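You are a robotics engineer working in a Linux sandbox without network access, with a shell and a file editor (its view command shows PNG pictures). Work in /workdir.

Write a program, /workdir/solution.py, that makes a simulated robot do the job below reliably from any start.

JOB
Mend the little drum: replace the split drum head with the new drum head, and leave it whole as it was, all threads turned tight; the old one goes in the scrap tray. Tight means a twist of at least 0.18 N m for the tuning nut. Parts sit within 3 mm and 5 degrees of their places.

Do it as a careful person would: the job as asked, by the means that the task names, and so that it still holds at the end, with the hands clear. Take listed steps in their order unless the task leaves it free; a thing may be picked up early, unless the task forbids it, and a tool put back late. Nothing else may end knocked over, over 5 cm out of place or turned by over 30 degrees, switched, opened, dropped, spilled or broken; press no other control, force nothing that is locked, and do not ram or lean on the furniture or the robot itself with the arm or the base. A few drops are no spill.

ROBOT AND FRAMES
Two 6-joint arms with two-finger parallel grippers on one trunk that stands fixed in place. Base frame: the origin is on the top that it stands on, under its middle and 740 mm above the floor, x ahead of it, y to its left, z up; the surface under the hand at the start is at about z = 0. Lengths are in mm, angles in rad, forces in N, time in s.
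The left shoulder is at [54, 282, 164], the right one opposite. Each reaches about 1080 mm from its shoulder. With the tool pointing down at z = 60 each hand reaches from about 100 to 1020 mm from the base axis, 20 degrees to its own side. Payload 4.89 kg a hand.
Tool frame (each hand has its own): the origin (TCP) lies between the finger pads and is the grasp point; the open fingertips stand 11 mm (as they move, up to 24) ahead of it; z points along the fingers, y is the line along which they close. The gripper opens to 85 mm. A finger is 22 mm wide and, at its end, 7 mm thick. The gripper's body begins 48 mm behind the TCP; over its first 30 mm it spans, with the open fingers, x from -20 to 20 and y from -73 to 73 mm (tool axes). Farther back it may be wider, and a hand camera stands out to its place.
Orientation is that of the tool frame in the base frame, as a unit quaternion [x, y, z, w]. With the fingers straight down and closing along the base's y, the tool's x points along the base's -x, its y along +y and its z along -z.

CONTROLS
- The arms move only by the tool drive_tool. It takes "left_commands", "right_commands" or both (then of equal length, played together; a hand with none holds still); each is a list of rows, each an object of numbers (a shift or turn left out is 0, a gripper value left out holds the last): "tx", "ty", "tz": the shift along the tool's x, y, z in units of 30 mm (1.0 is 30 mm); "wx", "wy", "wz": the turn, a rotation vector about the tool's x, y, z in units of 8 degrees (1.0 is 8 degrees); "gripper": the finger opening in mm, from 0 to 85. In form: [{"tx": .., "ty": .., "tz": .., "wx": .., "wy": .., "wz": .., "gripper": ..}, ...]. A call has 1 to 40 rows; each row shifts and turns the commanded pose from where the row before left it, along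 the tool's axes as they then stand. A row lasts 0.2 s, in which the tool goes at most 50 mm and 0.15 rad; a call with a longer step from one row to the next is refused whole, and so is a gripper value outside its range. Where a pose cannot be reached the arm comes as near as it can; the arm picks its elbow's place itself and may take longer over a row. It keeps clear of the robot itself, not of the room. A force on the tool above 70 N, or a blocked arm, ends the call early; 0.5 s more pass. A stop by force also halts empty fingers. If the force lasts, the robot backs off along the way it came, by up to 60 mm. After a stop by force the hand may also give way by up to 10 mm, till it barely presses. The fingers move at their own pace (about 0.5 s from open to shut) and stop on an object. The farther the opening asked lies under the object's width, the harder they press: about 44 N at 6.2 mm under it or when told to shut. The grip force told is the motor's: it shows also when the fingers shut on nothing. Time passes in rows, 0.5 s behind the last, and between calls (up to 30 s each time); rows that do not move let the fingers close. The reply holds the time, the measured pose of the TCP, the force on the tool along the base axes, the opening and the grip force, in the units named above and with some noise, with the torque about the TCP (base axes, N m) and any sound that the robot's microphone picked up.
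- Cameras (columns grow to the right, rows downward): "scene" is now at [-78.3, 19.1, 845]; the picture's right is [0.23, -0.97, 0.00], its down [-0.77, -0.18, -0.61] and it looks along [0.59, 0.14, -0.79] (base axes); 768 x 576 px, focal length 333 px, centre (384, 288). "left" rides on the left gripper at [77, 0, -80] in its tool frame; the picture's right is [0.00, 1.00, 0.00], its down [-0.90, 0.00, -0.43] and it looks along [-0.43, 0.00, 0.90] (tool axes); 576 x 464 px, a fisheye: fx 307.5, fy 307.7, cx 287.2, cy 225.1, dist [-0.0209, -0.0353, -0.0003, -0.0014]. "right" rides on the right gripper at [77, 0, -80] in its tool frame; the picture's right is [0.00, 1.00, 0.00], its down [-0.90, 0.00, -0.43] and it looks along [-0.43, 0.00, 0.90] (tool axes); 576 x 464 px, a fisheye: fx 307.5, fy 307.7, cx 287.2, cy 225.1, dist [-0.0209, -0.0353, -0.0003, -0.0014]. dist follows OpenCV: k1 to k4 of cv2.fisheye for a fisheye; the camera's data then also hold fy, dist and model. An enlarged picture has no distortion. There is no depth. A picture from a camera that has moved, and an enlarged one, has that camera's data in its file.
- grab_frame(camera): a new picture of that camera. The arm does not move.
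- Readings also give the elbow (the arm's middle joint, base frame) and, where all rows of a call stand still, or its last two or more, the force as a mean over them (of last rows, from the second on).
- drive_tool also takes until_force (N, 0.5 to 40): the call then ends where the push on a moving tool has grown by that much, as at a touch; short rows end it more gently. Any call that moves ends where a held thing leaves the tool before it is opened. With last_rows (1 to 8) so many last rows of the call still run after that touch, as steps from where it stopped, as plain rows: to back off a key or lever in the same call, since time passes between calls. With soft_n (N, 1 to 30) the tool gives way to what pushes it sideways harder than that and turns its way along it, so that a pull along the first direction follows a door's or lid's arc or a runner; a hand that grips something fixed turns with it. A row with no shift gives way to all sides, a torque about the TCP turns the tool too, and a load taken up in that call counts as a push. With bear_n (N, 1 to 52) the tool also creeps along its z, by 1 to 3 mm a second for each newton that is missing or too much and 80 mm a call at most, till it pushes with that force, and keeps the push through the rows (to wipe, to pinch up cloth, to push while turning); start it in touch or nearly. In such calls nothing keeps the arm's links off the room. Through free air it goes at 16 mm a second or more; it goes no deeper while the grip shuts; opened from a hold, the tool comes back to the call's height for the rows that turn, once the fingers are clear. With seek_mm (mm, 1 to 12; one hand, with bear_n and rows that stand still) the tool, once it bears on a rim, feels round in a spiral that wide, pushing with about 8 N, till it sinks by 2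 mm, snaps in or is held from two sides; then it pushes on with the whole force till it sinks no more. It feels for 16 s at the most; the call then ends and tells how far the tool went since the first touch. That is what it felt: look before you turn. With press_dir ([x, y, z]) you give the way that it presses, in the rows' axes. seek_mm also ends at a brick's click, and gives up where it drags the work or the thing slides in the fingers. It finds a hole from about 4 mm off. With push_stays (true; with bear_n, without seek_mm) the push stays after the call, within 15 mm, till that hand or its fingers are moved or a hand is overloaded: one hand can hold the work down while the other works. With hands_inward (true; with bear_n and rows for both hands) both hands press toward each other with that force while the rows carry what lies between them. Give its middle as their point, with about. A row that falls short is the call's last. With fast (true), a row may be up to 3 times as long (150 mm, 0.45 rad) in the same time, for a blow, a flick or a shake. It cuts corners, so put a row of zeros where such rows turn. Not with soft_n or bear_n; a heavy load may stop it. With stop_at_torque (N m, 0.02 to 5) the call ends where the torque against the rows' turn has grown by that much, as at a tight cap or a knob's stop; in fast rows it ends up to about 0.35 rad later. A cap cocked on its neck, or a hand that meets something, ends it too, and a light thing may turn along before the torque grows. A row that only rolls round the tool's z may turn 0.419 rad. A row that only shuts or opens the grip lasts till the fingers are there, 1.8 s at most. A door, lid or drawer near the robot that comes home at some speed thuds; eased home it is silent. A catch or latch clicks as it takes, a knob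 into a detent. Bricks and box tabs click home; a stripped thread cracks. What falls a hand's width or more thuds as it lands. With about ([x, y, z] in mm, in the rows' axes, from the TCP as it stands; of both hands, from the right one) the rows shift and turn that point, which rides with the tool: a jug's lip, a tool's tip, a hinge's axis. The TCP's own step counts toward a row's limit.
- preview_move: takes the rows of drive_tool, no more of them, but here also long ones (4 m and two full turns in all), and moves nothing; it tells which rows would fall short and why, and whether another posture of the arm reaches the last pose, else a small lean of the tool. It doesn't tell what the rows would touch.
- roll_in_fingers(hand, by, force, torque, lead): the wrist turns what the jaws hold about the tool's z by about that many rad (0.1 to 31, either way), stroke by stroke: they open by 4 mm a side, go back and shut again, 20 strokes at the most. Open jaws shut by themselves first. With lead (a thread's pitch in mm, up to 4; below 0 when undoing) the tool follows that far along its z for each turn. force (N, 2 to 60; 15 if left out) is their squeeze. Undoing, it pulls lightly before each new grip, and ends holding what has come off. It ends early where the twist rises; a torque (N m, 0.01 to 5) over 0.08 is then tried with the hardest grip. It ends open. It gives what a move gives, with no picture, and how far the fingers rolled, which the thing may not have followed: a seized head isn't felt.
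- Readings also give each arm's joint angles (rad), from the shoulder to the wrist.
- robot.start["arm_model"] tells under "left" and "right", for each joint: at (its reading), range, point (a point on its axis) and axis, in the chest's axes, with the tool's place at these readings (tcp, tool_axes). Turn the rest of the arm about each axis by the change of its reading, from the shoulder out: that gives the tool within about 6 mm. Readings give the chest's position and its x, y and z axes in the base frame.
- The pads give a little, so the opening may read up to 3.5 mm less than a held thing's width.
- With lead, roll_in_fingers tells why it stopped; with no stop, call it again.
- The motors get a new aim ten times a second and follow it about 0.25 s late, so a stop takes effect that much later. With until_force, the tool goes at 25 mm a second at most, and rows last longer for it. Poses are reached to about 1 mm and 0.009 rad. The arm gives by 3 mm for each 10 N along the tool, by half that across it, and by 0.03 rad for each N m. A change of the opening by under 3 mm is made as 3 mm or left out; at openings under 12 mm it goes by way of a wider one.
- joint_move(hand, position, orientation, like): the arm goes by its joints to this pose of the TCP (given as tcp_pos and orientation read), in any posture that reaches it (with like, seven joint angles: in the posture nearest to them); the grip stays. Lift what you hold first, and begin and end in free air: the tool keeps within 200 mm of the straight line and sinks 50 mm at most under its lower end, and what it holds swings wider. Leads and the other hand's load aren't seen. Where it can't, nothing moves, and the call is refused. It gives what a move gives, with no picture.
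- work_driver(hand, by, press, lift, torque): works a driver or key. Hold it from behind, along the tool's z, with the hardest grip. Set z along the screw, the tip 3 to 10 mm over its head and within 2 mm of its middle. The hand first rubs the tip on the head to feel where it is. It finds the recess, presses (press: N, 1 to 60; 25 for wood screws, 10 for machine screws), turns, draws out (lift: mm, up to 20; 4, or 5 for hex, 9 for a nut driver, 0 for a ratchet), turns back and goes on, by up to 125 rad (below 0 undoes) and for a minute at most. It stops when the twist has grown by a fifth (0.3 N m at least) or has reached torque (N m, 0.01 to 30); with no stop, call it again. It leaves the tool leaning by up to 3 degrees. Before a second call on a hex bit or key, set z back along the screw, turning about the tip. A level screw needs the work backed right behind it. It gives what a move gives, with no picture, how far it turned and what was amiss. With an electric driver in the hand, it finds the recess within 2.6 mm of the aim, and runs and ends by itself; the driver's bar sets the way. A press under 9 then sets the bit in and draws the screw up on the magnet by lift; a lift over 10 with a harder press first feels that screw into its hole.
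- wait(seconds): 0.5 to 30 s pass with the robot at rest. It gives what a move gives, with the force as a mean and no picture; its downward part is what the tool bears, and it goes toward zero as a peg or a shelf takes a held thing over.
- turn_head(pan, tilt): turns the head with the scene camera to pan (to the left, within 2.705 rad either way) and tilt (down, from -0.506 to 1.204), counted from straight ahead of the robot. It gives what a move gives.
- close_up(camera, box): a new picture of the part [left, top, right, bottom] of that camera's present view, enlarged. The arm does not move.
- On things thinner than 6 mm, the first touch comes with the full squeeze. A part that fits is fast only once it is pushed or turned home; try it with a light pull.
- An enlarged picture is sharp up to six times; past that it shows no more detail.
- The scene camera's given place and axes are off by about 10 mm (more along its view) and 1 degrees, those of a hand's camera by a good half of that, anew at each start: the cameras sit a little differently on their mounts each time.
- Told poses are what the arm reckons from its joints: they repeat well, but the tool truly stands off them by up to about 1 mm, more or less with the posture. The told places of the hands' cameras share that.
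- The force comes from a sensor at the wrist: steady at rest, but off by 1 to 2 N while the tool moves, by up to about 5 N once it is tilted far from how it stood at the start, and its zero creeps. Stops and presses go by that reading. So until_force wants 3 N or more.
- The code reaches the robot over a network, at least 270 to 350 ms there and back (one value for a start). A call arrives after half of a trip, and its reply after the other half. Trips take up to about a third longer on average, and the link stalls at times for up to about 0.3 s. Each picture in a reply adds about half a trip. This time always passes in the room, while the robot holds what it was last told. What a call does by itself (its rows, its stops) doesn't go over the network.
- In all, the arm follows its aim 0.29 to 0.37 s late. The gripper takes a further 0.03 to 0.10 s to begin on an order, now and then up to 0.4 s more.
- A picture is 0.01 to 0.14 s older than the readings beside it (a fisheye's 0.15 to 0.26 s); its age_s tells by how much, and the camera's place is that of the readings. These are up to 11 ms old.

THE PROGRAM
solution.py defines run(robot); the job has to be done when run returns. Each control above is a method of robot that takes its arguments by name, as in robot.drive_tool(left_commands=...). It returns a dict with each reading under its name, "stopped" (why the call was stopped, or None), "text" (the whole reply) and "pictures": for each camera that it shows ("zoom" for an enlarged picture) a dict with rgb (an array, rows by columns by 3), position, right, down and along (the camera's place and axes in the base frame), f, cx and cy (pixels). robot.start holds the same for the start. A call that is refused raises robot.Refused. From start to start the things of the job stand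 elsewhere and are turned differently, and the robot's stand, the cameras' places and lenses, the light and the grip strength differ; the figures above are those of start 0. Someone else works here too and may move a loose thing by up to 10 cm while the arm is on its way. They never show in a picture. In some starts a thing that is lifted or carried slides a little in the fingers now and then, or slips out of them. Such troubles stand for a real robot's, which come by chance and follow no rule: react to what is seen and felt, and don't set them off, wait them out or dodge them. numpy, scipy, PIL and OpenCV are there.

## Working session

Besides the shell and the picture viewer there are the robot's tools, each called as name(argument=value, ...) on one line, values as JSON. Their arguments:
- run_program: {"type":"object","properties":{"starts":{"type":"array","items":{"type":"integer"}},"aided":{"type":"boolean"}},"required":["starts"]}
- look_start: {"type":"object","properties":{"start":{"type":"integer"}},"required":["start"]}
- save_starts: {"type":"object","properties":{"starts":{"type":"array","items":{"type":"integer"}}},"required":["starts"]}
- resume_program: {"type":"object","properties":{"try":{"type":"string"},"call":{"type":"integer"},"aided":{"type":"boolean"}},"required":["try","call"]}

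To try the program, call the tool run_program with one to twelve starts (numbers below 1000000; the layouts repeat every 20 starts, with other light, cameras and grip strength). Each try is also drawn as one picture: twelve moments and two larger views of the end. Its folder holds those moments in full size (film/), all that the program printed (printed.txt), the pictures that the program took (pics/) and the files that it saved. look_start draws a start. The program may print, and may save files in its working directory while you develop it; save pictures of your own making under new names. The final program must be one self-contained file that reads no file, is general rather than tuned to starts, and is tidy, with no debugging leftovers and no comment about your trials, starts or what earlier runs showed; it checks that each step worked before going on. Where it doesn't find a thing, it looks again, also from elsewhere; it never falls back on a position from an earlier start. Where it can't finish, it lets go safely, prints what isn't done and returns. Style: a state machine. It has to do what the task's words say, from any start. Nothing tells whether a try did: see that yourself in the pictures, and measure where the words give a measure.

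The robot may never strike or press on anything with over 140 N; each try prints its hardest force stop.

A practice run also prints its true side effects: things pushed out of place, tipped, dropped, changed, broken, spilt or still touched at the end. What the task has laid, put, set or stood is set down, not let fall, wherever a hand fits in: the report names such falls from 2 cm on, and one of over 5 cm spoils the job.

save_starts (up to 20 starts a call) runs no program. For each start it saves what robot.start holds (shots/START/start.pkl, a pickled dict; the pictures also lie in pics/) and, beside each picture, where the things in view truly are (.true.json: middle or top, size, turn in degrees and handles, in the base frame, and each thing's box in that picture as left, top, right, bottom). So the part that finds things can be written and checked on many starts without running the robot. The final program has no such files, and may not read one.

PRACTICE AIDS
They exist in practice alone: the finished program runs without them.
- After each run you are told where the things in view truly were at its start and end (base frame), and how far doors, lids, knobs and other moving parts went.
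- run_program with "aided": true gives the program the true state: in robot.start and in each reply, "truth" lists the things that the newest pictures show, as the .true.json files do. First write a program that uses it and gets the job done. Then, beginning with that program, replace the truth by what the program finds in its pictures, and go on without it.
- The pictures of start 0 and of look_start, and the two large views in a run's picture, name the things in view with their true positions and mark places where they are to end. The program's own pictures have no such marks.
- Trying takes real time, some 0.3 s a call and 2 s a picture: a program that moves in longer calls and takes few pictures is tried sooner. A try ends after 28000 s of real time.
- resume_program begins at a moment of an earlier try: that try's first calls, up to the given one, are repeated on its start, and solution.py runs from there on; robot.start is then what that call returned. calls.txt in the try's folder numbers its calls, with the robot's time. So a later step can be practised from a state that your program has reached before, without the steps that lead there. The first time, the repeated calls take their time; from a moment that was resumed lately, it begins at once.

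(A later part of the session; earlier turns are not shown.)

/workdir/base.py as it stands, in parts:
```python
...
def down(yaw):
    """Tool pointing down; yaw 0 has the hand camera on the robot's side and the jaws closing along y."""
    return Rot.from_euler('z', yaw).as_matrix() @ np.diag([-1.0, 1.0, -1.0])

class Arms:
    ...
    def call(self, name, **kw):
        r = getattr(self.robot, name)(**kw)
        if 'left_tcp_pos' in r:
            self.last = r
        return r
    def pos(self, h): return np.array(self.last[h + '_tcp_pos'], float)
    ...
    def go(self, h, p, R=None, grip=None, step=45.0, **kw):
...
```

```bash
cd /workdir; ls runs/002_start0 runs/002_start0/pics; cat runs/002_start0/calls.txt; head -c 1500 runs/002_start0/printed.txt
```

```text
runs/002_start0:
calls.txt
film
film.png
pics
printed.txt
solution.py

runs/002_start0/pics:
000_left.json
000_left.png
000_right.json
000_right.png
000_scene.json
000_scene.png
001_zoom.json
001_zoom.png
002_zoom.json
002_zoom.png
003_zoom.json
003_zoom.png
007_right.json
007_right.png
008_zoom.json
008_zoom.png
012_right.json
012_right.png
013_zoom.json
013_zoom.png
017_left.json
017_left.png
020_left.json
020_left.png
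021_zoom.json
021_zoom.png
023_zoom.json
023_zoom.png
1 0.2 s close_up
2 0.7 s close_up
3 1.2 s close_up
4 3.7 s drive_tool
5 6.3 s drive_tool
6 6.6 s grab_frame
7 7.2 s close_up
8 9.3 s drive_tool
9 12.7 s drive_tool
10 13.0 s grab_frame
11 13.5 s close_up
12 17.1 s drive_tool
13 19.0 s drive_tool
14 19.3 s grab_frame
15 21.1 s drive_tool
16 23.2 s drive_tool
17 23.6 s grab_frame
18 24.1 s close_up
19 24.6 s close_up
['stopped', 'text', 'time_s', 'left_tcp_pos', 'left_orientation', 'left_contact_force', 'left_moment', 'left_width', 'left_grip_force', 'left_joint angles', 'left_elbow', 'right_tcp_pos', 'right_orientation', 'right_contact_force', 'right_moment', 'right_width', 'right_grip_force', 'right_joint angles', 'right_elbow', 'chest position', 'chest axes', 'head pan, tilt', 'truth', 'pictures', 'arm_model'] [{'name': 'drum shell', 'centre': [397.0, 55.0, 58.0], 'size': [205.0, 201.0, 116.0], 'yaw': -74.0, 'tilt': 0, 'foot_top_z': [0.0, 116.0]}, {'name': 'new drum head', 'centre': [251.0, 324.0, 37.0], 'size': [174.0, 174.0, 14.0], 'yaw': 164.0, 'tilt': 0, 'foot_top_z': [30.0, 44.0]}, {'name': 'drum hoop', 'centre': [398.0, 56.0, 106.0], 'size': [210.0, 203.0, 20.0], 'yaw': -74.0, 'tilt': 0, 'foot_top_z': [96.0, 116.0]}, {'name': 'tuning nut', 'centre': [486.0, 81.0, 113.0], 'size': [26.0, 26.0, 28.0], 'yaw': -74.0, 'tilt': 0, 'foot_top_z': [99.0, 127.0]}, {'name': 'tuning nut', 'centre': [310.0, 125.0, 113.0], 'size': [26.0, 26.0, 28.0], 'yaw': -74.0, 'tilt': 0, 'foot_top_z': [99.0, 127.0]}, {'name': 'tuning nut', 'centre': [359.0, -50.0, 113.0], 'size': [26.0, 26.0, 28.0], 'yaw': -74.0, 'tilt': 0, 'foot_top_z': [99.0, 127.0]}, {'name': 'split drum head', 'centre': [385.0, 52.0, 95.0], 'size': [174.0, 174.0, 14.0], 'yaw': -74.0, 'tilt': 0, 'foot_top_z': [88.0, 102.0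]}, {'name': 'scrap', 'top': [400.0, -230.0, 4.0], 'size': [219.0, 219.0], 'yaw': -90.0}, {'name': 'drum leaflet', 'cen
```

View /workdir/runs/002_start0/pics/001_zoom.png

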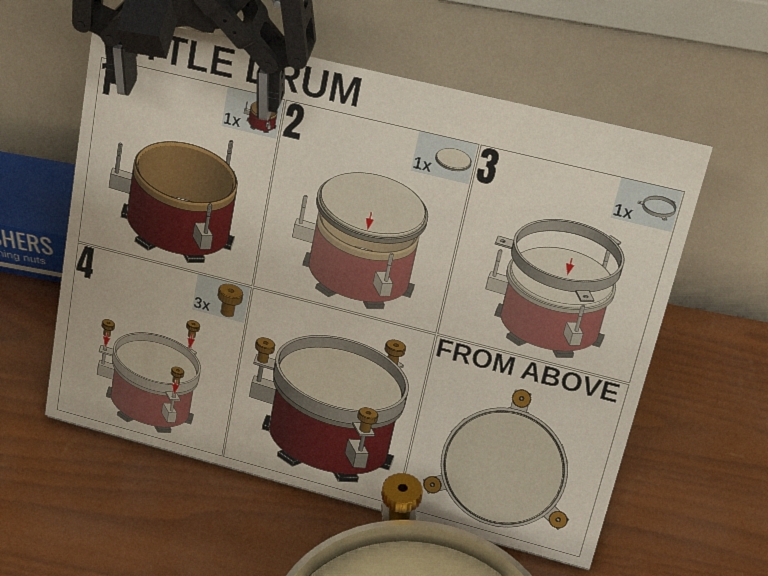

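View /workdir/runs/002_start0/pics/002_zoom.png

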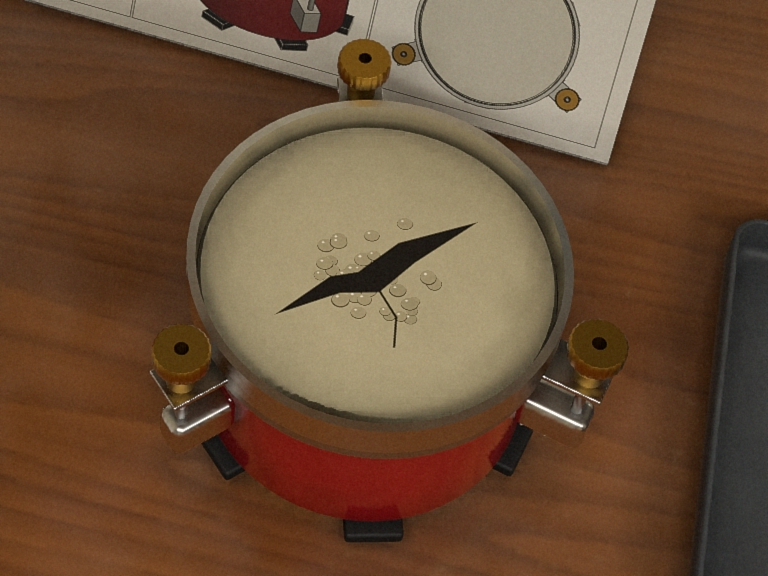

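View /workdir/runs/002_start0/pics/008_zoom.png

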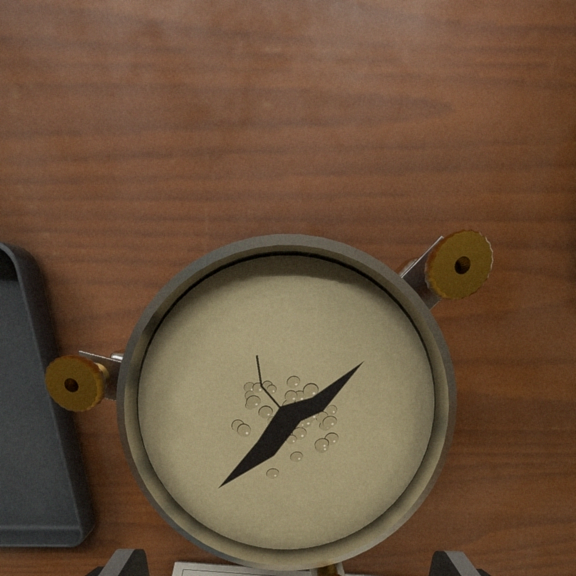

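View /workdir/runs/002_start0/pics/013_zoom.png

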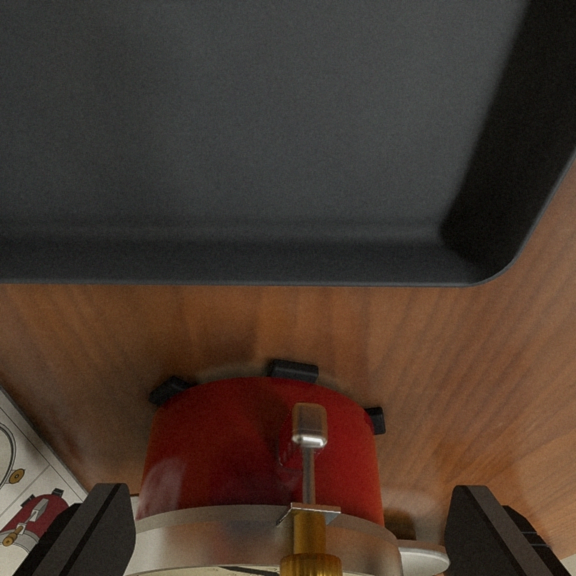

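View /workdir/runs/002_start0/pics/020_left.png

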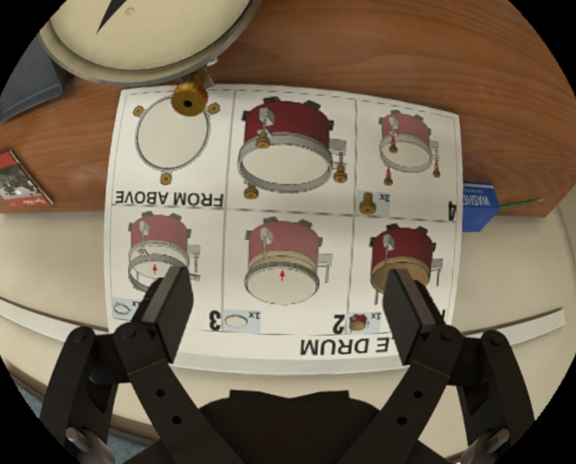

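View /workdir/runs/002_start0/pics/017_left.png

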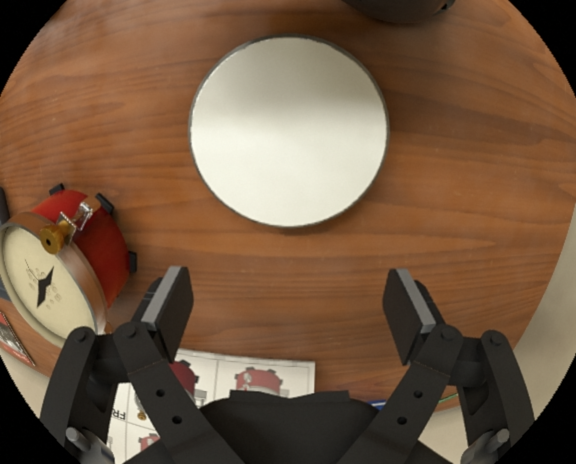

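```bash
cd /workdir; cat > e2.py <<'EOF'
def short(r,h):
    return {k.replace(h+'_',''):v for k,v in r.items() if (k.startswith(h) and 'elbow' not in k) or k in('stopped','time_s')}
def extra(r):
    return [l for l in r['text'].split('\n') if not l.startswith(('left_','right_','chest','head pan','time_s'))]
def side(A,h,target,az,tilt,dist):
    # camera looks at target, heading az, tool tilted
    Rt = Rot.from_euler('z', az).as_matrix() @ Rot.from_euler('y', -math.radians(tilt)).as_matrix() @ down(0)
    al = Rt @ np.array([-0.43,0,0.9]); 
    up = Rt @ np.array([0.9,0,0.43])
    d = al*math.cos(0.15)+up*math.sin(0.15)
    cam = np.array(target)-d*dist
    p = cam - Rt @ np.array([77,0,-80])
    return p,Rt
def run(robot):
    A = Arms(robot)
    A.go('left', [420, 400, 330], down(0))
    p,R = side(A,'right',[385,-35,95],math.radians(80),55,190); print(p)
    A.go('right', [400,-230,300], down(0))
    A.go('right', p+[0,0,80], R)
    r=A.go('right', p, R); print(short(r,'right'))
    A.call('grab_frame', camera='right')
    A.call('close_up', camera='right', box=[190,80,390,280])
    A.go('right', p+[0,0,80], R)
    # watch the far nut from the right
    p,R = side(A,'right',[486,81,120],math.radians(105),55,260); print(p)
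    A.go('right', p+[0,0,80], R)
    r=A.go('right', p, R); print(short(r,'right'))
    A.go('left', [486, 81, 260], down(0), grip=40)
    A.go('left', [486, 81, 160], down(0), grip=40)
    r=A.go('left', [486, 81, 142], down(0), grip=40, until_force=5); print(short(r,'left'))
    A.call('close_up', camera='right', box=[230,120,350,240])
    A.call('grab_frame', camera='left')
    r=A.call('roll_in_fingers', hand='left', by=-12, force=30, torque=0.6, lead=-1.0); print(short(r,'left'), extra(r), list(r))
    A.call('close_up', camera='right', box=[230,120,350,240])
    print([t for t in A.last['truth'] if 'nut' in t['name']])
EOF
cat base.py e2.py > solution.py
```

```text
(no output)
```

run_program(starts=[0], aided=true)

```text
start 0: the program ran to its end; ended at 88 s after 16 calls; force stops 0; side effects: none; picture: runs/003_start0/film.png
truly, at the start (base frame, mm): drum shell middle [397.0, 55.0, 58.0], turned -74.0 degrees; new drum head middle [251.0, 324.0, 37.0], turned 164.0 degrees; drum hoop middle [398.0, 56.0, 106.0], turned -74.0 degrees; tuning nut middle [486.0, 81.0, 113.0], turned -74.0 degrees; tuning nut middle [310.0, 125.0, 113.0], turned -74.0 degrees; tuning nut middle [359.0, -50.0, 113.0], turned -74.0 degrees; split drum head middle [385.0, 52.0, 95.0], turned -74.0 degrees; scrap top [400.0, -230.0, 4.0], turned -90.0 degrees; drum leaflet middle [657.0, 150.0, 133.0], turned -95.0 degrees; stock box middle [760.0, 450.0, 28.0], turned -89.0 degrees; scrap tray middle [400.0, -230.0, 15.0], turned -90.0 degrees; single sleeve middle [688.0, -452.0, 10.0], turned -89.0 degrees; single sleeve middle [693.0, -447.0, 6.0], turned -89.0 degrees; single sleeve middle [693.0, -454.0, 2.0], turned -93.0 degrees
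truly, at the end (base frame, mm): drum shell middle [397.0, 56.0, 58.0], turned -74.0 degrees; new drum head middle [251.0, 324.0, 37.0], turned 164.0 degrees; drum hoop middle [398.0, 56.0, 106.0], turned -74.0 degrees; tuning nut middle [486.0, 81.0, 115.0], turned -100.0 degrees; tuning nut middle [309.0, 125.0, 113.0], turned -74.0 degrees; tuning nut middle [359.0, -50.0, 113.0], turned -74.0 degrees; split drum head middle [385.0, 52.0, 95.0], turned -74.0 degrees; scrap top [400.0, -230.0, 4.0], turned -90.0 degrees; drum leaflet middle [657.0, 150.0, 133.0], turned -95.0 degrees; scrap tray middle [400.0, -230.0, 15.0], turned -90.0 degrees
[ 372.7606631  -104.41272883  170.93097906]
{'stopped': None, 'time_s': 8.8, 'tcp_pos': [372.4, -104.1, 171.0], 'orientation': [-0.57, 0.68, 0.298, 0.352], 'contact_force': [0.8, 0.3, -0.5], 'moment': [0.08, 0.02, 0.09], 'width': 85.2, 'grip_force': 0.0, 'joint angles': [-0.049, -0.223, 0.0, 2.611, 2.56, 0.621, -1.354], "right joints allow a turn about the tool's z of": [4.363, -1.571]}
[521.42353665 -51.20243858 217.57291095]
{'stopped': None, 'time_s': 14.4, 'tcp_pos': [521.2, -51.9, 218.5], 'orientation': [0.705, -0.539, -0.366, -0.281], 'contact_force': [1.2, 0.5, -0.1], 'moment': [0.01, 0.03, 0.12], 'width': 85.2, 'grip_force': 0.1, 'joint angles': [0.082, 0.215, 0.0, 1.883, 1.845, 0.634, -1.883], "right joints allow a turn about the tool's z of": [4.887, -1.047]}
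{'stopped': None, 'time_s': 20.4, 'tcp_pos': [485.7, 80.6, 142.0], 'orientation': [0.0, 1.0, 0.0, 0.0], 'contact_force': [0.1, 0.0, 0.4], 'moment': [0.0, 0.02, 0.02], 'width': 40.4, 'grip_force': 0.1, 'joint angles': [0.424, 0.208, 0.0, 1.885, 2.094, 1.571, 0.424], "left joints allow a turn about the tool's z of": [3.491, -2.618]}
{'stopped': None, 'time_s': 87.6, 'tcp_pos': [486.7, 80.8, 143.9], 'orientation': [0.282, 0.959, -0.008, 0.001], 'contact_force': [-0.1, -0.4, 0.4], 'mean force': [-0.4, -0.02, 0.5], 'moment': [0.05, -0.02, 0.0], 'width': 37.2, 'grip_force': 0.0, 'joint angles': [0.417, 0.204, 0.0, 1.887, 2.094, 1.557, -0.157]} ['fingers rolled: -12.008', 'strokes: 6'] ['stopped', 'text', 'time_s', 'left_tcp_pos', 'left_orientation', 'left_contact_force', 'left_mean force', 'left_moment', 'left_width', 'left_grip_force', 'left_joint angles', 'left_elbow', 'right_tcp_pos', 'right_orientation', 'right_contact_force', 'right_mean force', 'right_moment', 'right_width', 'right_grip_force', 'right_joint angles', 'right_elbow', 'chest position', 'chest axes', 'head pan, tilt', 'fingers rolled', 'strokes', 'truth', 'pictures']
[{'name': 'tuning nut', 'centre': [486.0, 81.0, 115.0], 'size': [26.0, 26.0, 28.0], 'yaw': -100.0, 'tilt': 0, 'foot_top_z': [101.0, 129.0]}, {'name': 'tuning nut', 'centre': [309.0, 125.0, 113.0], 'size': [26.0, 26.0, 28.0], 'yaw': -74.0, 'tilt': 0, 'foot_top_z': [99.0, 127.0]}, {'name': 'tuning nut', 'centre': [359.0, -50.0, 113.0], 'size': [26.0, 26.0, 28.0], 'yaw': -74.0, 'tilt': 0, 'foot_top_z': [99.0, 127.0]}]
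```

```bash
cd /workdir; ls runs/003_start0/pics; cat > mont.py <<'EOF'
import sys,cv2,numpy as np,glob
# mont.py out cols files...
out=sys.argv[1]; cols=int(sys.argv[2]); fs=sys.argv[3:]
ims=[]
for f in fs:
    rot=f.endswith(':r'); f=f[:-2] if rot else f
    im=cv2.imread(f)
    if rot: im=cv2.rotate(im,cv2.ROTATE_180)
    cv2.putText(im,f.split('/')[-1][:-4],(5,18),0,0.55,(0,255,255),1); ims.append(im)
H=max(i.shape[0] for i in ims); W=max(i.shape[1] for i in ims)
rows=(len(ims)+cols-1)//cols
M=np.zeros((H*rows,W*cols,3),np.uint8)
for k,i in enumerate(ims): M[k//cols*H:k//cols*H+i.shape[0],k%cols*W:k%cols*W+i.shape[1]]=i
s=min(1,1750/M.shape[1],1400/M.shape[0])
if s<1: M=cv2.resize(M,None,fx=s,fy=s,interpolation=cv2.INTER_AREA)
cv2.imwrite(out,M)
EOF
python3 mont.py v/a.png 3 $(ls runs/003_start0/pics/*.png | grep -v 000_ | sed 's/$/:r/')
```

```text
000_left.json
000_left.png
000_right.json
000_right.png
000_scene.json
000_scene.png
006_right.json
006_right.png
007_zoom.json
007_zoom.png
016_zoom.json
016_zoom.png
017_left.json
017_left.png
020_zoom.json
020_zoom.png
```

View /workdir/v/a.png

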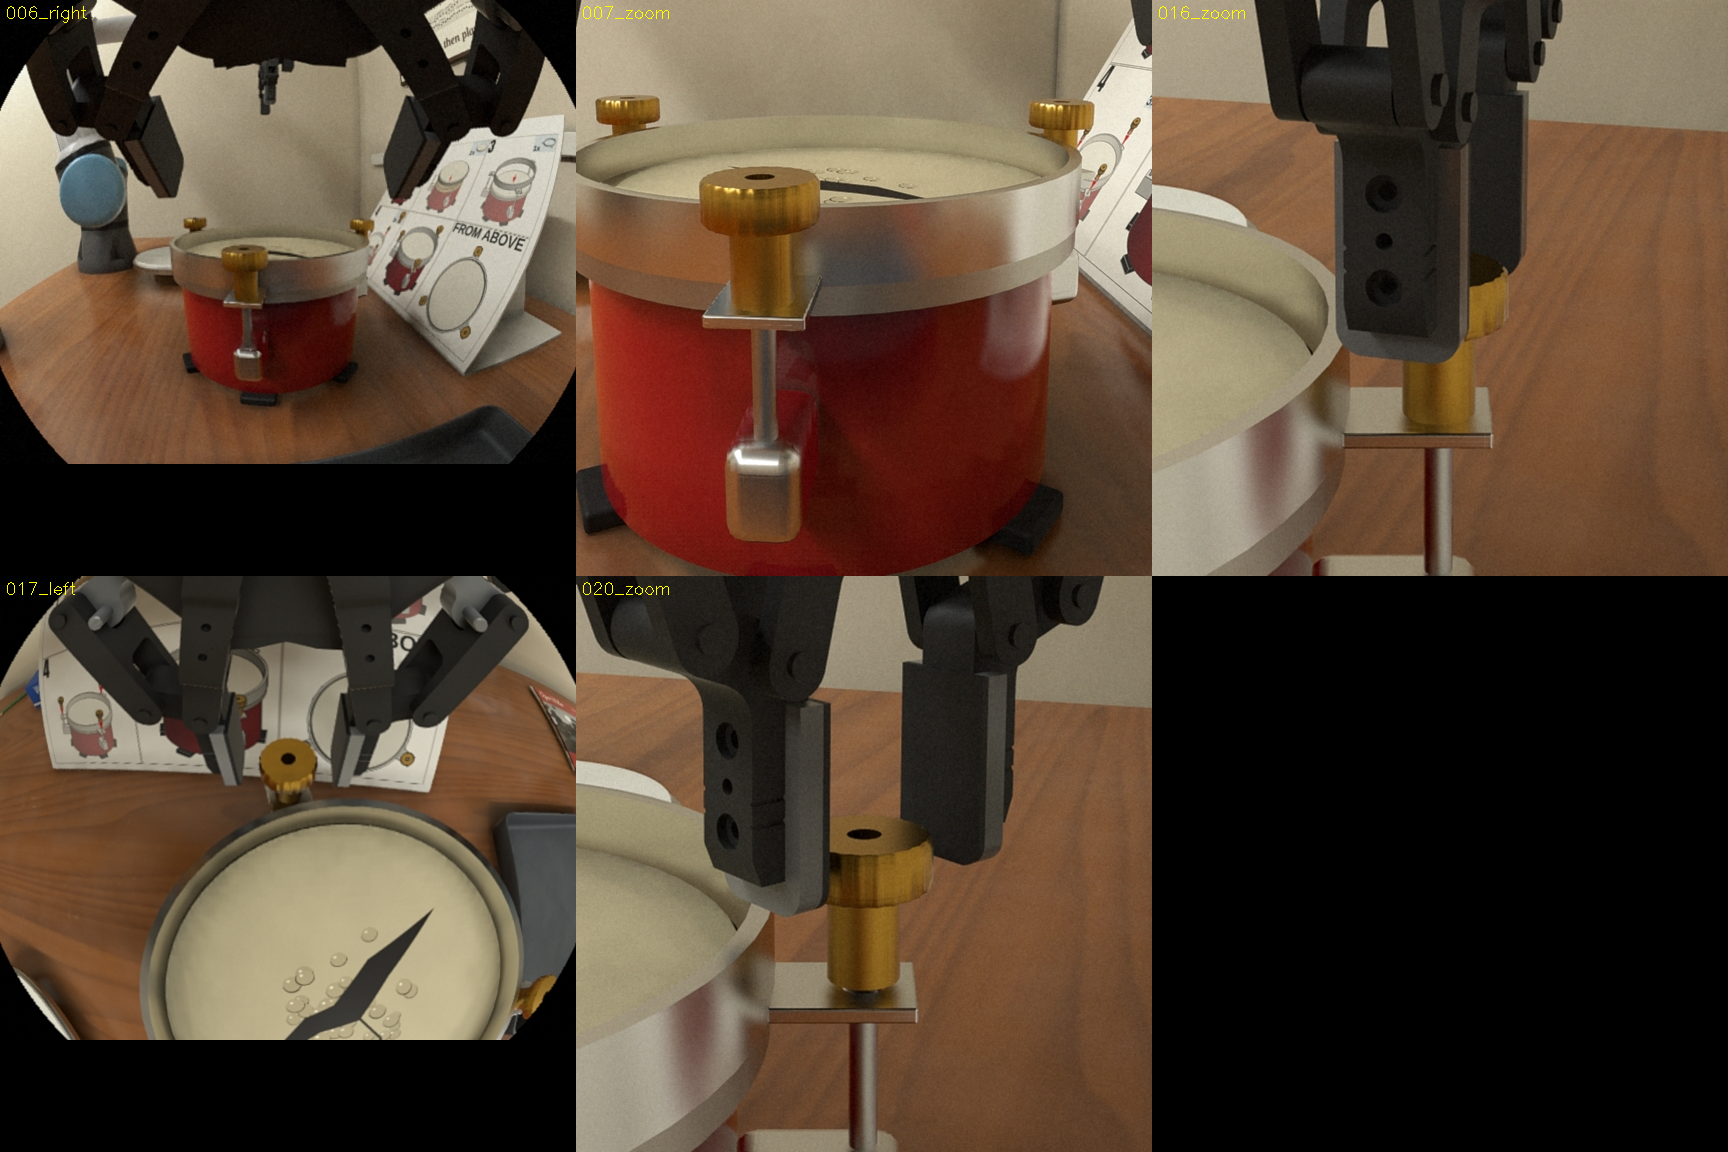

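```bash
cd /workdir; cat runs/003_start0/calls.txt | tail -4; sed -n '1,/^def run/p' e2.py | head -n -1 > dev.py; cat > e3.py <<'EOF'
def run(robot):
    A = Arms(robot)
    for k in range(8):
        r=A.call('roll_in_fingers', hand='left', by=-15, force=15, lead=-1.0); print(short(r,'left'), extra(r))
        A.call('close_up', camera='right', box=[230,110,350,230])
        print([t for t in A.last['truth'] if 'nut' in t['name']][0])
        if r['left_width']<28: break
    A.go('left', A.pos('left')+[0,0,12]); print(short(A.last,'left'))
    A.call('close_up', camera='right', box=[230,110,350,230])
    A.call('grab_frame', camera='left')
    print([t for t in A.last['truth'] if 'nut' in t['name']][0])
    A.go('left', A.pos('left')+[0,0,40]); print(short(A.last,'left'))
    A.call('close_up', camera='right', box=[250,150,330,230])
    print(short(A.call('wait',seconds=1),'left'))
EOF
cat base.py dev.py e3.py > solution.py
```

```text
13 20.7 s close_up
14 21.2 s grab_frame
15 87.6 s roll_in_fingers
16 87.9 s close_up
```

resume_program(try="003_start0", call=16, aided=true)

```text
start 0: the program ran to its end; ended at 247 s after 12 calls; force stops 0; side effects: dr nut0 is still touched; picture: runs/004_start0/film.png
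truly, at the start (base frame, mm): drum shell middle [397.0, 55.0, 58.0], turned -74.0 degrees; new drum head middle [251.0, 324.0, 37.0], turned 164.0 degrees; drum hoop middle [398.0, 56.0, 106.0], turned -74.0 degrees; tuning nut middle [486.0, 81.0, 113.0], turned -74.0 degrees; tuning nut middle [310.0, 125.0, 113.0], turned -74.0 degrees; tuning nut middle [359.0, -50.0, 113.0], turned -74.0 degrees; split drum head middle [385.0, 52.0, 95.0], turned -74.0 degrees; scrap top [400.0, -230.0, 4.0], turned -90.0 degrees; drum leaflet middle [657.0, 150.0, 133.0], turned -95.0 degrees; stock box middle [760.0, 450.0, 28.0], turned -89.0 degrees; scrap tray middle [400.0, -230.0, 15.0], turned -90.0 degrees; single sleeve middle [688.0, -452.0, 10.0], turned -89.0 degrees; single sleeve middle [693.0, -447.0, 6.0], turned -89.0 degrees; single sleeve middle [693.0, -454.0, 2.0], turned -93.0 degrees
truly, at the end (base frame, mm): drum shell middle [397.0, 56.0, 58.0], turned -74.0 degrees; new drum head middle [251.0, 324.0, 37.0], turned 164.0 degrees; drum hoop middle [398.0, 56.0, 106.0], turned -74.0 degrees; tuning nut middle [485.0, 82.0, 177.0], turned -121.0 degrees; tuning nut middle [310.0, 125.0, 113.0], turned -74.0 degrees; tuning nut middle [360.0, -50.0, 113.0], turned -74.0 degrees; split drum head middle [385.0, 52.0, 95.0], turned -74.0 degrees; scrap top [400.0, -230.0, 4.0], turned -90.0 degrees; drum leaflet middle [657.0, 150.0, 133.0], turned -95.0 degrees; scrap tray middle [400.0, -230.0, 15.0], turned -90.0 degrees; round block middle [251.0, 324.0, 21.0], turned 164.0 degrees
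, -0.03, 0.01], 'width': 36.0, 'grip_force': 0.0, 'joint angles': [0.419, 0.195, 0.0, 1.894, 2.103, 1.564, 2.272]} ['fingers rolled: -14.992', 'strokes: 6']
{'name': 'tuning nut', 'centre': [486.0, 81.0, 117.0], 'size': [26.0, 26.0, 28.0], 'yaw': 39.0, 'tilt': 0, 'foot_top_z': [103.0, 131.0]}
{'stopped': None, 'time_s': 222.1, 'tcp_pos': [485.9, 81.7, 148.1], 'orientation': [0.892, -0.452, 0.006, -0.002], 'contact_force': [-0.5, 0.4, 0.5], 'mean force': [-0.26, 0.33, 0.49], 'moment': [-0.05, -0.06, 0.02], 'width': 36.0, 'grip_force': 0.0, 'joint angles': [0.424, 0.195, 0.0, 1.887, 2.094, 1.574, 2.627]} ['fingers rolled: -12.915', 'strokes: 5']
{'name': 'tuning nut', 'centre': [486.0, 81.0, 119.0], 'size': [26.0, 26.0, 28.0], 'yaw': 59.0, 'tilt': 0, 'foot_top_z': [105.0, 133.0]}
{'stopped': 'it has come off its thread and is still held', 'time_s': 240.7, 'tcp_pos': [485.2, 82.2, 152.7], 'orientation': [0.891, -0.453, 0.006, -0.004], 'contact_force': [-0.1, 0.2, -0.3], 'moment': [-0.03, -0.01, 0.0], 'width': 24.1, 'grip_force': 44.2, 'joint angles': [0.426, 0.188, 0.0, 1.881, 2.082, 1.578, 2.625]} ['fingers rolled: -3.142', 'strokes: 2', 'stopped: it has come off its thread and is still held']
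{'name': 'tuning nut', 'centre': [486.0, 82.0, 124.0], 'size': [26.0, 26.0, 28.0], 'yaw': -121.0, 'tilt': 2, 'foot_top_z': [110.0, 139.0]}
{'stopped': None, 'time_s': 242.4, 'tcp_pos': [485.1, 82.2, 165.1], 'orientation': [0.891, -0.453, 0.006, -0.004], 'contact_force': [-0.1, -0.1, -1.0], 'moment': [0.02, 0.0, 0.0], 'width': 24.1, 'grip_force': 43.8, 'joint angles': [0.426, 0.175, 0.0, 1.864, 2.051, 1.578, 2.625], "left joints allow a turn about the tool's z of": [5.585, -0.349]}
{'name': 'tuning nut', 'centre': [486.0, 82.0, 136.0], 'size': [26.0, 26.0, 28.0], 'yaw': -121.0, 'tilt': 2, 'foot_top_z': [122.0, 151.0]}
{'stopped': None, 'time_s': 244.6, 'tcp_pos': [484.9, 82.1, 205.6], 'orientation': [0.891, -0.453, 0.006, -0.004], 'contact_force': [-0.4, -0.2, -0.5], 'moment': [0.05, -0.08, 0.0], 'width': 24.1, 'grip_force': 43.8, 'joint angles': [0.426, 0.134, 0.0, 1.799, 1.944, 1.578, 2.625], "left joints allow a turn about the tool's z of": [5.585, -0.349]}
{'stopped': None, 'time_s': 246.9, 'tcp_pos': [484.9, 82.1, 205.4], 'orientation': [0.891, -0.453, 0.006, -0.004], 'contact_force': [-0.4, 0.2, -0.2], 'mean force': [-0.44, 0.0, -0.53], 'moment': [0.0, -0.07, 0.0], 'width': 24.1, 'grip_force': 43.9, 'joint angles': [0.426, 0.134, 0.0, 1.799, 1.946, 1.578, 2.625]}
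```

```bash
cd /workdir; head -c 600 runs/004_start0/printed.txt; python3 mont.py v/a.png 3 $(ls runs/004_start0/pics/*.png | tail -6 | sed 's/$/:r/')
```

```text
{'stopped': None, 'time_s': 157.2, 'tcp_pos': [485.6, 81.6, 146.2], 'orientation': [0.8, -0.6, 0.008, 0.003], 'contact_force': [-0.2, 0.1, 0.8], 'mean force': [-0.23, -0.01, 0.4], 'moment': [-0.01, -0.03, 0.01], 'width': 36.0, 'grip_force': 0.0, 'joint angles': [0.419, 0.195, 0.0, 1.894, 2.103, 1.564, 2.272]} ['fingers rolled: -14.992', 'strokes: 6']
{'name': 'tuning nut', 'centre': [486.0, 81.0, 117.0], 'size': [26.0, 26.0, 28.0], 'yaw': 39.0, 'tilt': 0, 'foot_top_z': [103.0, 131.0]}
{'stopped': None, 'time_s': 222.1, 'tcp_pos': [485.9, 81.7, 148.1], 'orientation': [0.892, -0.452, 0.006, -0.0
```

View /workdir/v/a.png

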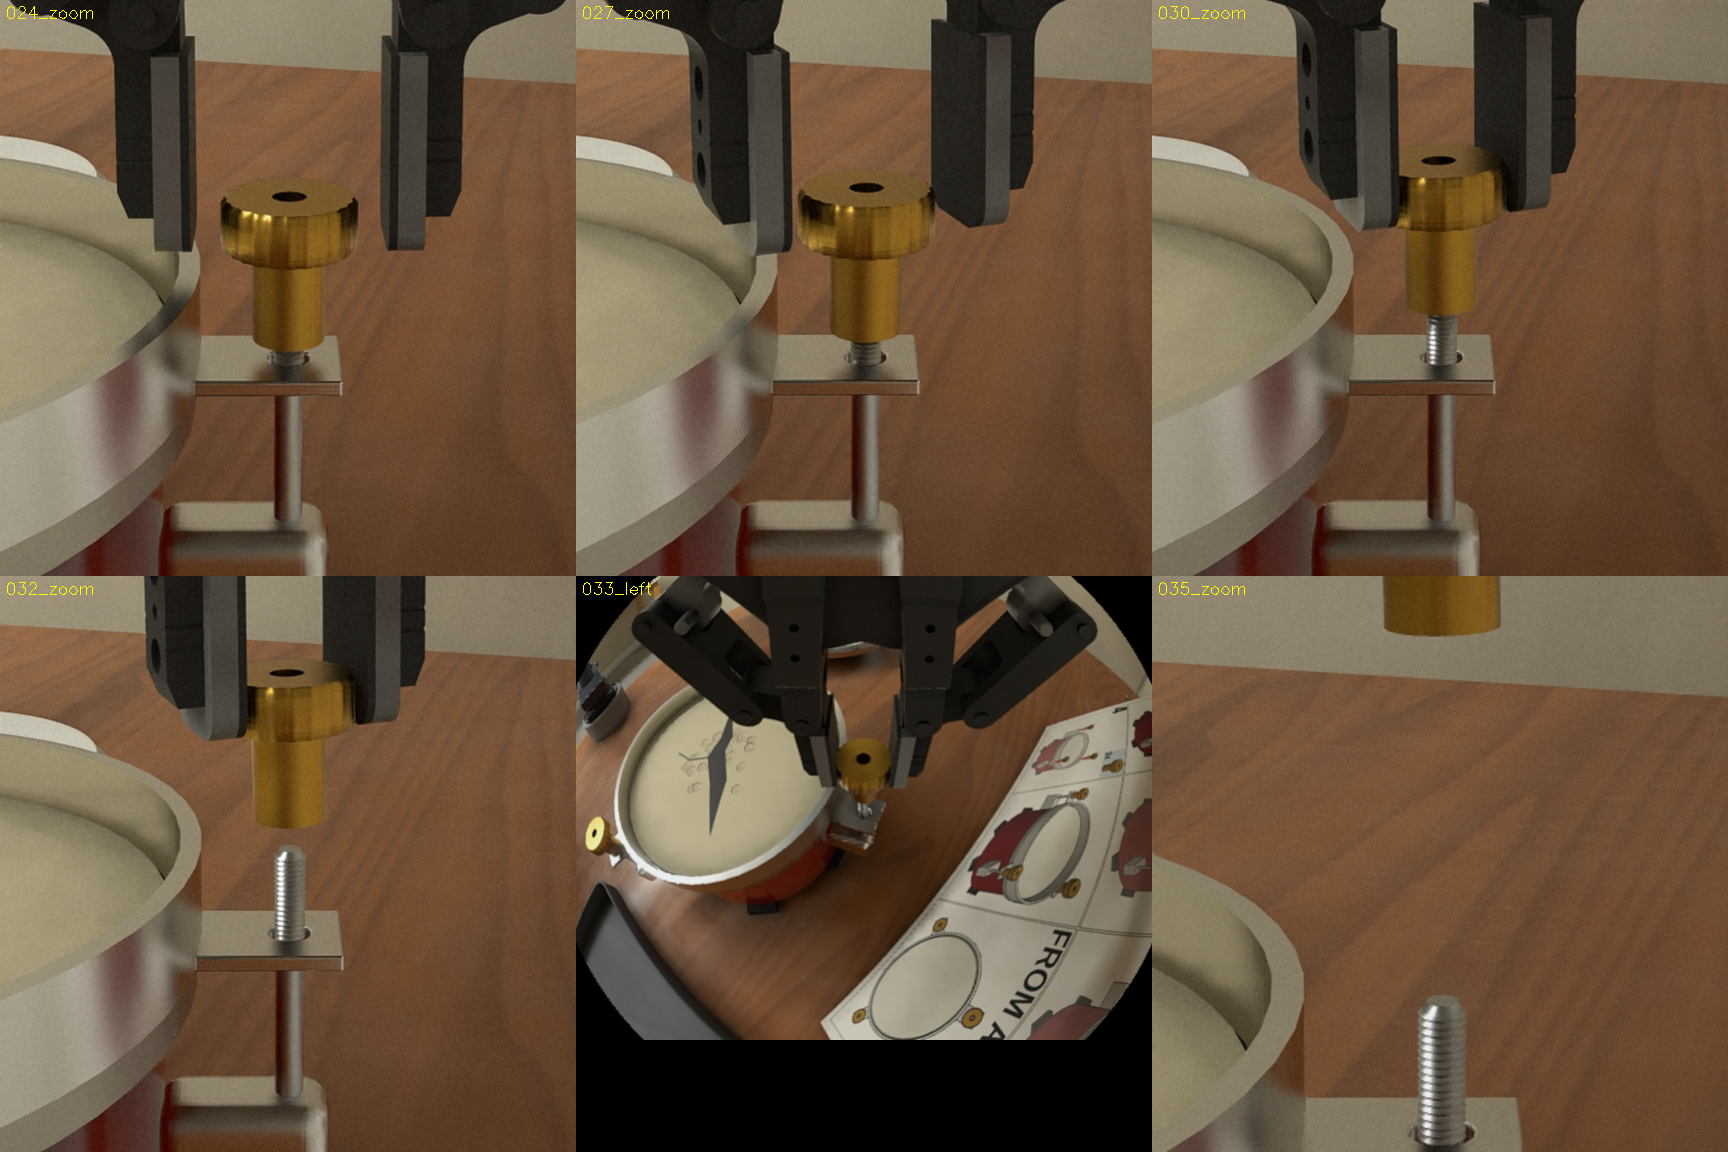

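```bash
cd /workdir; tail -3 runs/004_start0/calls.txt; cat > e4.py <<'EOF'
import time
def T(A,name):
    return [(t['centre'],t['yaw'],t['tilt']) for t in A.last['truth'] if name in t['name']]
def park(A,xy):
    h='left'
    A.go(h,[*A.pos(h)[:2],200],down(0))
    A.go(h,[*xy,200],down(0))
    A.go(h,[*xy,55],down(0))
    r=A.go(h,[*xy,35],down(0),step=2,until_force=4); print(short(r,h),extra(r))
    A.go(h,A.pos(h),grip=45)
    A.go(h,A.pos(h)+[0,0,40])
    A.call('grab_frame', camera='left'); print(T(A,'nut'))
    A.go(h,[*xy,220])
def run(robot):
    A = Arms(robot)
    A.go('right',[480,-150,320]); A.go('right',[450,-280,300],down(0))
    park(A,[520,300])
    for n,xy in (([310,125],[520,360]),([359,-50],[460,330])):
        A.go('left',[*n,200],down(0),grip=40)
        A.go('left',[*n,141.5],down(0))
        for k in range(6):
            t=time.time()
            r=A.call('roll_in_fingers', hand='left', by=-31, force=15, torque=0.6 if k==0 else 0.05, lead=-1.0); print(short(r,'left'), extra(r), time.time()-t)
            if r['left_width']<28: break
        A.go('left', A.pos('left')+[0,0,40])
        park(A,xy)
    A.go('left',[400,52,230],down(0))
    A.call('grab_frame', camera='left')
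    A.call('close_up', camera='left', box=[140,20,440,320])
    A.go('left',[400,350,300],down(0))
    A.call('grab_frame', camera='scene'); print(A.last['truth'])
    A.call('close_up', camera='scene', box=[330,400,480,560])
EOF
cat base.py dev.py e4.py > solution.py
```

```text
26 244.6 s drive_tool
27 244.9 s close_up
28 246.9 s wait
```

resume_program(try="004_start0", call=28, aided=true)

```text
start 0: the program ran to its end; ended at 765 s after 47 calls; force stops 0; side effects: none; picture: runs/005_start0/film.png
truly, at the start (base frame, mm): drum shell middle [397.0, 55.0, 58.0], turned -74.0 degrees; new drum head middle [251.0, 324.0, 37.0], turned 164.0 degrees; drum hoop middle [398.0, 56.0, 106.0], turned -74.0 degrees; tuning nut middle [486.0, 81.0, 113.0], turned -74.0 degrees; tuning nut middle [310.0, 125.0, 113.0], turned -74.0 degrees; tuning nut middle [359.0, -50.0, 113.0], turned -74.0 degrees; split drum head middle [385.0, 52.0, 95.0], turned -74.0 degrees; scrap top [400.0, -230.0, 4.0], turned -90.0 degrees; drum leaflet middle [657.0, 150.0, 133.0], turned -95.0 degrees; stock box middle [760.0, 450.0, 28.0], turned -89.0 degrees; scrap tray middle [400.0, -230.0, 15.0], turned -90.0 degrees; single sleeve middle [688.0, -452.0, 10.0], turned -89.0 degrees; single sleeve middle [693.0, -447.0, 6.0], turned -89.0 degrees; single sleeve middle [693.0, -454.0, 2.0], turned -93.0 degrees
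truly, at the end (base frame, mm): drum shell middle [395.0, 56.0, 58.0], turned -74.0 degrees; new drum head middle [251.0, 324.0, 37.0], turned 164.0 degrees; drum hoop middle [396.0, 56.0, 106.0], turned -74.0 degrees; tuning nut middle [519.0, 300.0, 14.0], turned 112.0 degrees; tuning nut middle [518.0, 360.0, 14.0], turned -68.0 degrees; tuning nut middle [359.0, -50.0, 119.0], turned 43.0 degrees; split drum head middle [383.0, 52.0, 95.0], turned -74.0 degrees; scrap top [400.0, -230.0, 4.0], turned -90.0 degrees; scrap tray middle [400.0, -230.0, 15.0], turned -90.0 degrees; round block middle [251.0, 324.0, 21.0], turned 164.0 degrees; drum leaflet middle [657.0, 150.0, 133.0], turned -95.0 degrees; single sleeve middle [688.0, -452.0, 10.0], turned -89.0 degrees; single sleeve middle [693.0, -447.0, 6.0], turned -89.0 degrees; single sleeve middle [693.0, -454.0, 2.0], turned -93.0 degrees
03], 'width': 36.4, 'grip_force': 0.0, 'joint angles': [0.759, 0.227, 0.0, 1.848, 2.079, 1.567, -0.436]} ['fingers rolled: 0.0', 'strokes: 2', 'stopped: the twist at the wrist rose to the torque asked for'] 19.02784752845764
{'stopped': None, 'time_s': 753.3, 'tcp_pos': [459.9, 330.4, 34.4], 'orientation': [0.0, 1.0, 0.0, 0.002], 'contact_force': [-0.5, -0.5, 0.5], 'moment': [0.08, -0.06, 0.03], 'width': 36.4, 'grip_force': 0.1, 'joint angles': [-0.113, 0.11, 0.0, 2.374, 2.487, 1.571, -0.113], "left joints allow a turn about the tool's z of": [2.793, -3.142]} ["left joints allow a turn about the tool's z of: [2.793, -3.142]"]
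[([519.0, 300.0, 14.0], 112.0, 0), ([518.0, 360.0, 14.0], -68.0, 0), ([359.0, -50.0, 119.0], 43.0, 0)]
[{'name': 'drum shell', 'centre': [395.0, 56.0, 58.0], 'size': [205.0, 201.0, 116.0], 'yaw': -74.0, 'tilt': 0, 'foot_top_z': [0.0, 116.0]}, {'name': 'new drum head', 'centre': [251.0, 324.0, 37.0], 'size': [174.0, 174.0, 14.0], 'yaw': 164.0, 'tilt': 0, 'foot_top_z': [30.0, 44.0]}, {'name': 'drum hoop', 'centre': [396.0, 56.0, 106.0], 'size': [210.0, 203.0, 20.0], 'yaw': -74.0, 'tilt': 0, 'foot_top_z': [96.0, 116.0]}, {'name': 'tuning nut', 'centre': [519.0, 300.0, 14.0], 'size': [26.0, 26.0, 28.0], 'yaw': 112.0, 'tilt': 0, 'foot_top_z': [0.0, 28.0]}, {'name': 'tuning nut', 'centre': [518.0, 360.0, 14.0], 'size': [26.0, 26.0, 28.0], 'yaw': -68.0, 'tilt': 0, 'foot_top_z': [0.0, 28.0]}, {'name': 'tuning nut', 'centre': [359.0, -50.0, 119.0], 'size': [26.0, 26.0, 28.0], 'yaw': 43.0, 'tilt': 0, 'foot_top_z': [105.0, 133.0]}, {'name': 'split drum head', 'centre': [383.0, 52.0, 95.0], 'size': [174.0, 174.0, 14.0], 'yaw': -74.0, 'tilt': 0, 'foot_top_z': [88.0, 102.0]}, {'name': 'scrap', 'top': [400.0, -230.0, 4.0], 'size': [219.0, 219.0], 'yaw': -90.0}, {'name': 'scrap tray', 'centre': [400.0, -230.0, 15.0], 'size': [225.0, 225.0, 30.0], 'yaw': -90.0, 'tilt': 0, 'foot_top_z': [0.0, 30.0]}, {'name': 'drum leaflet', 'centre': [657.0, 150.0, 133.0], 'size': [420.0, 193.0, 265.0], 'yaw': -95.0, 'tilt': 0, 'foot_top_z': [0.0, 265.0]}, {'name': 'single sleeve', 'centre': [688.0, -452.0, 10.0], 'size': [184.0, 184.0, 4.0], 'yaw': -89.0, 'tilt': 0, 'foot_top_z': [8.0, 12.0]}, {'name': 'single sleeve', 'centre': [693.0, -447.0, 6.0], 'size': [184.0, 184.0, 4.0], 'yaw': -89.0, 'tilt': 0, 'foot_top_z': [4.0, 8.0]}, {'name': 'single sleeve', 'centre': [693.0, -454.0, 2.0], 'size': [184.0,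 184.0, 4.0], 'yaw': -93.0, 'tilt': 0, 'foot_top_z': [0.0, 4.0]}]
```

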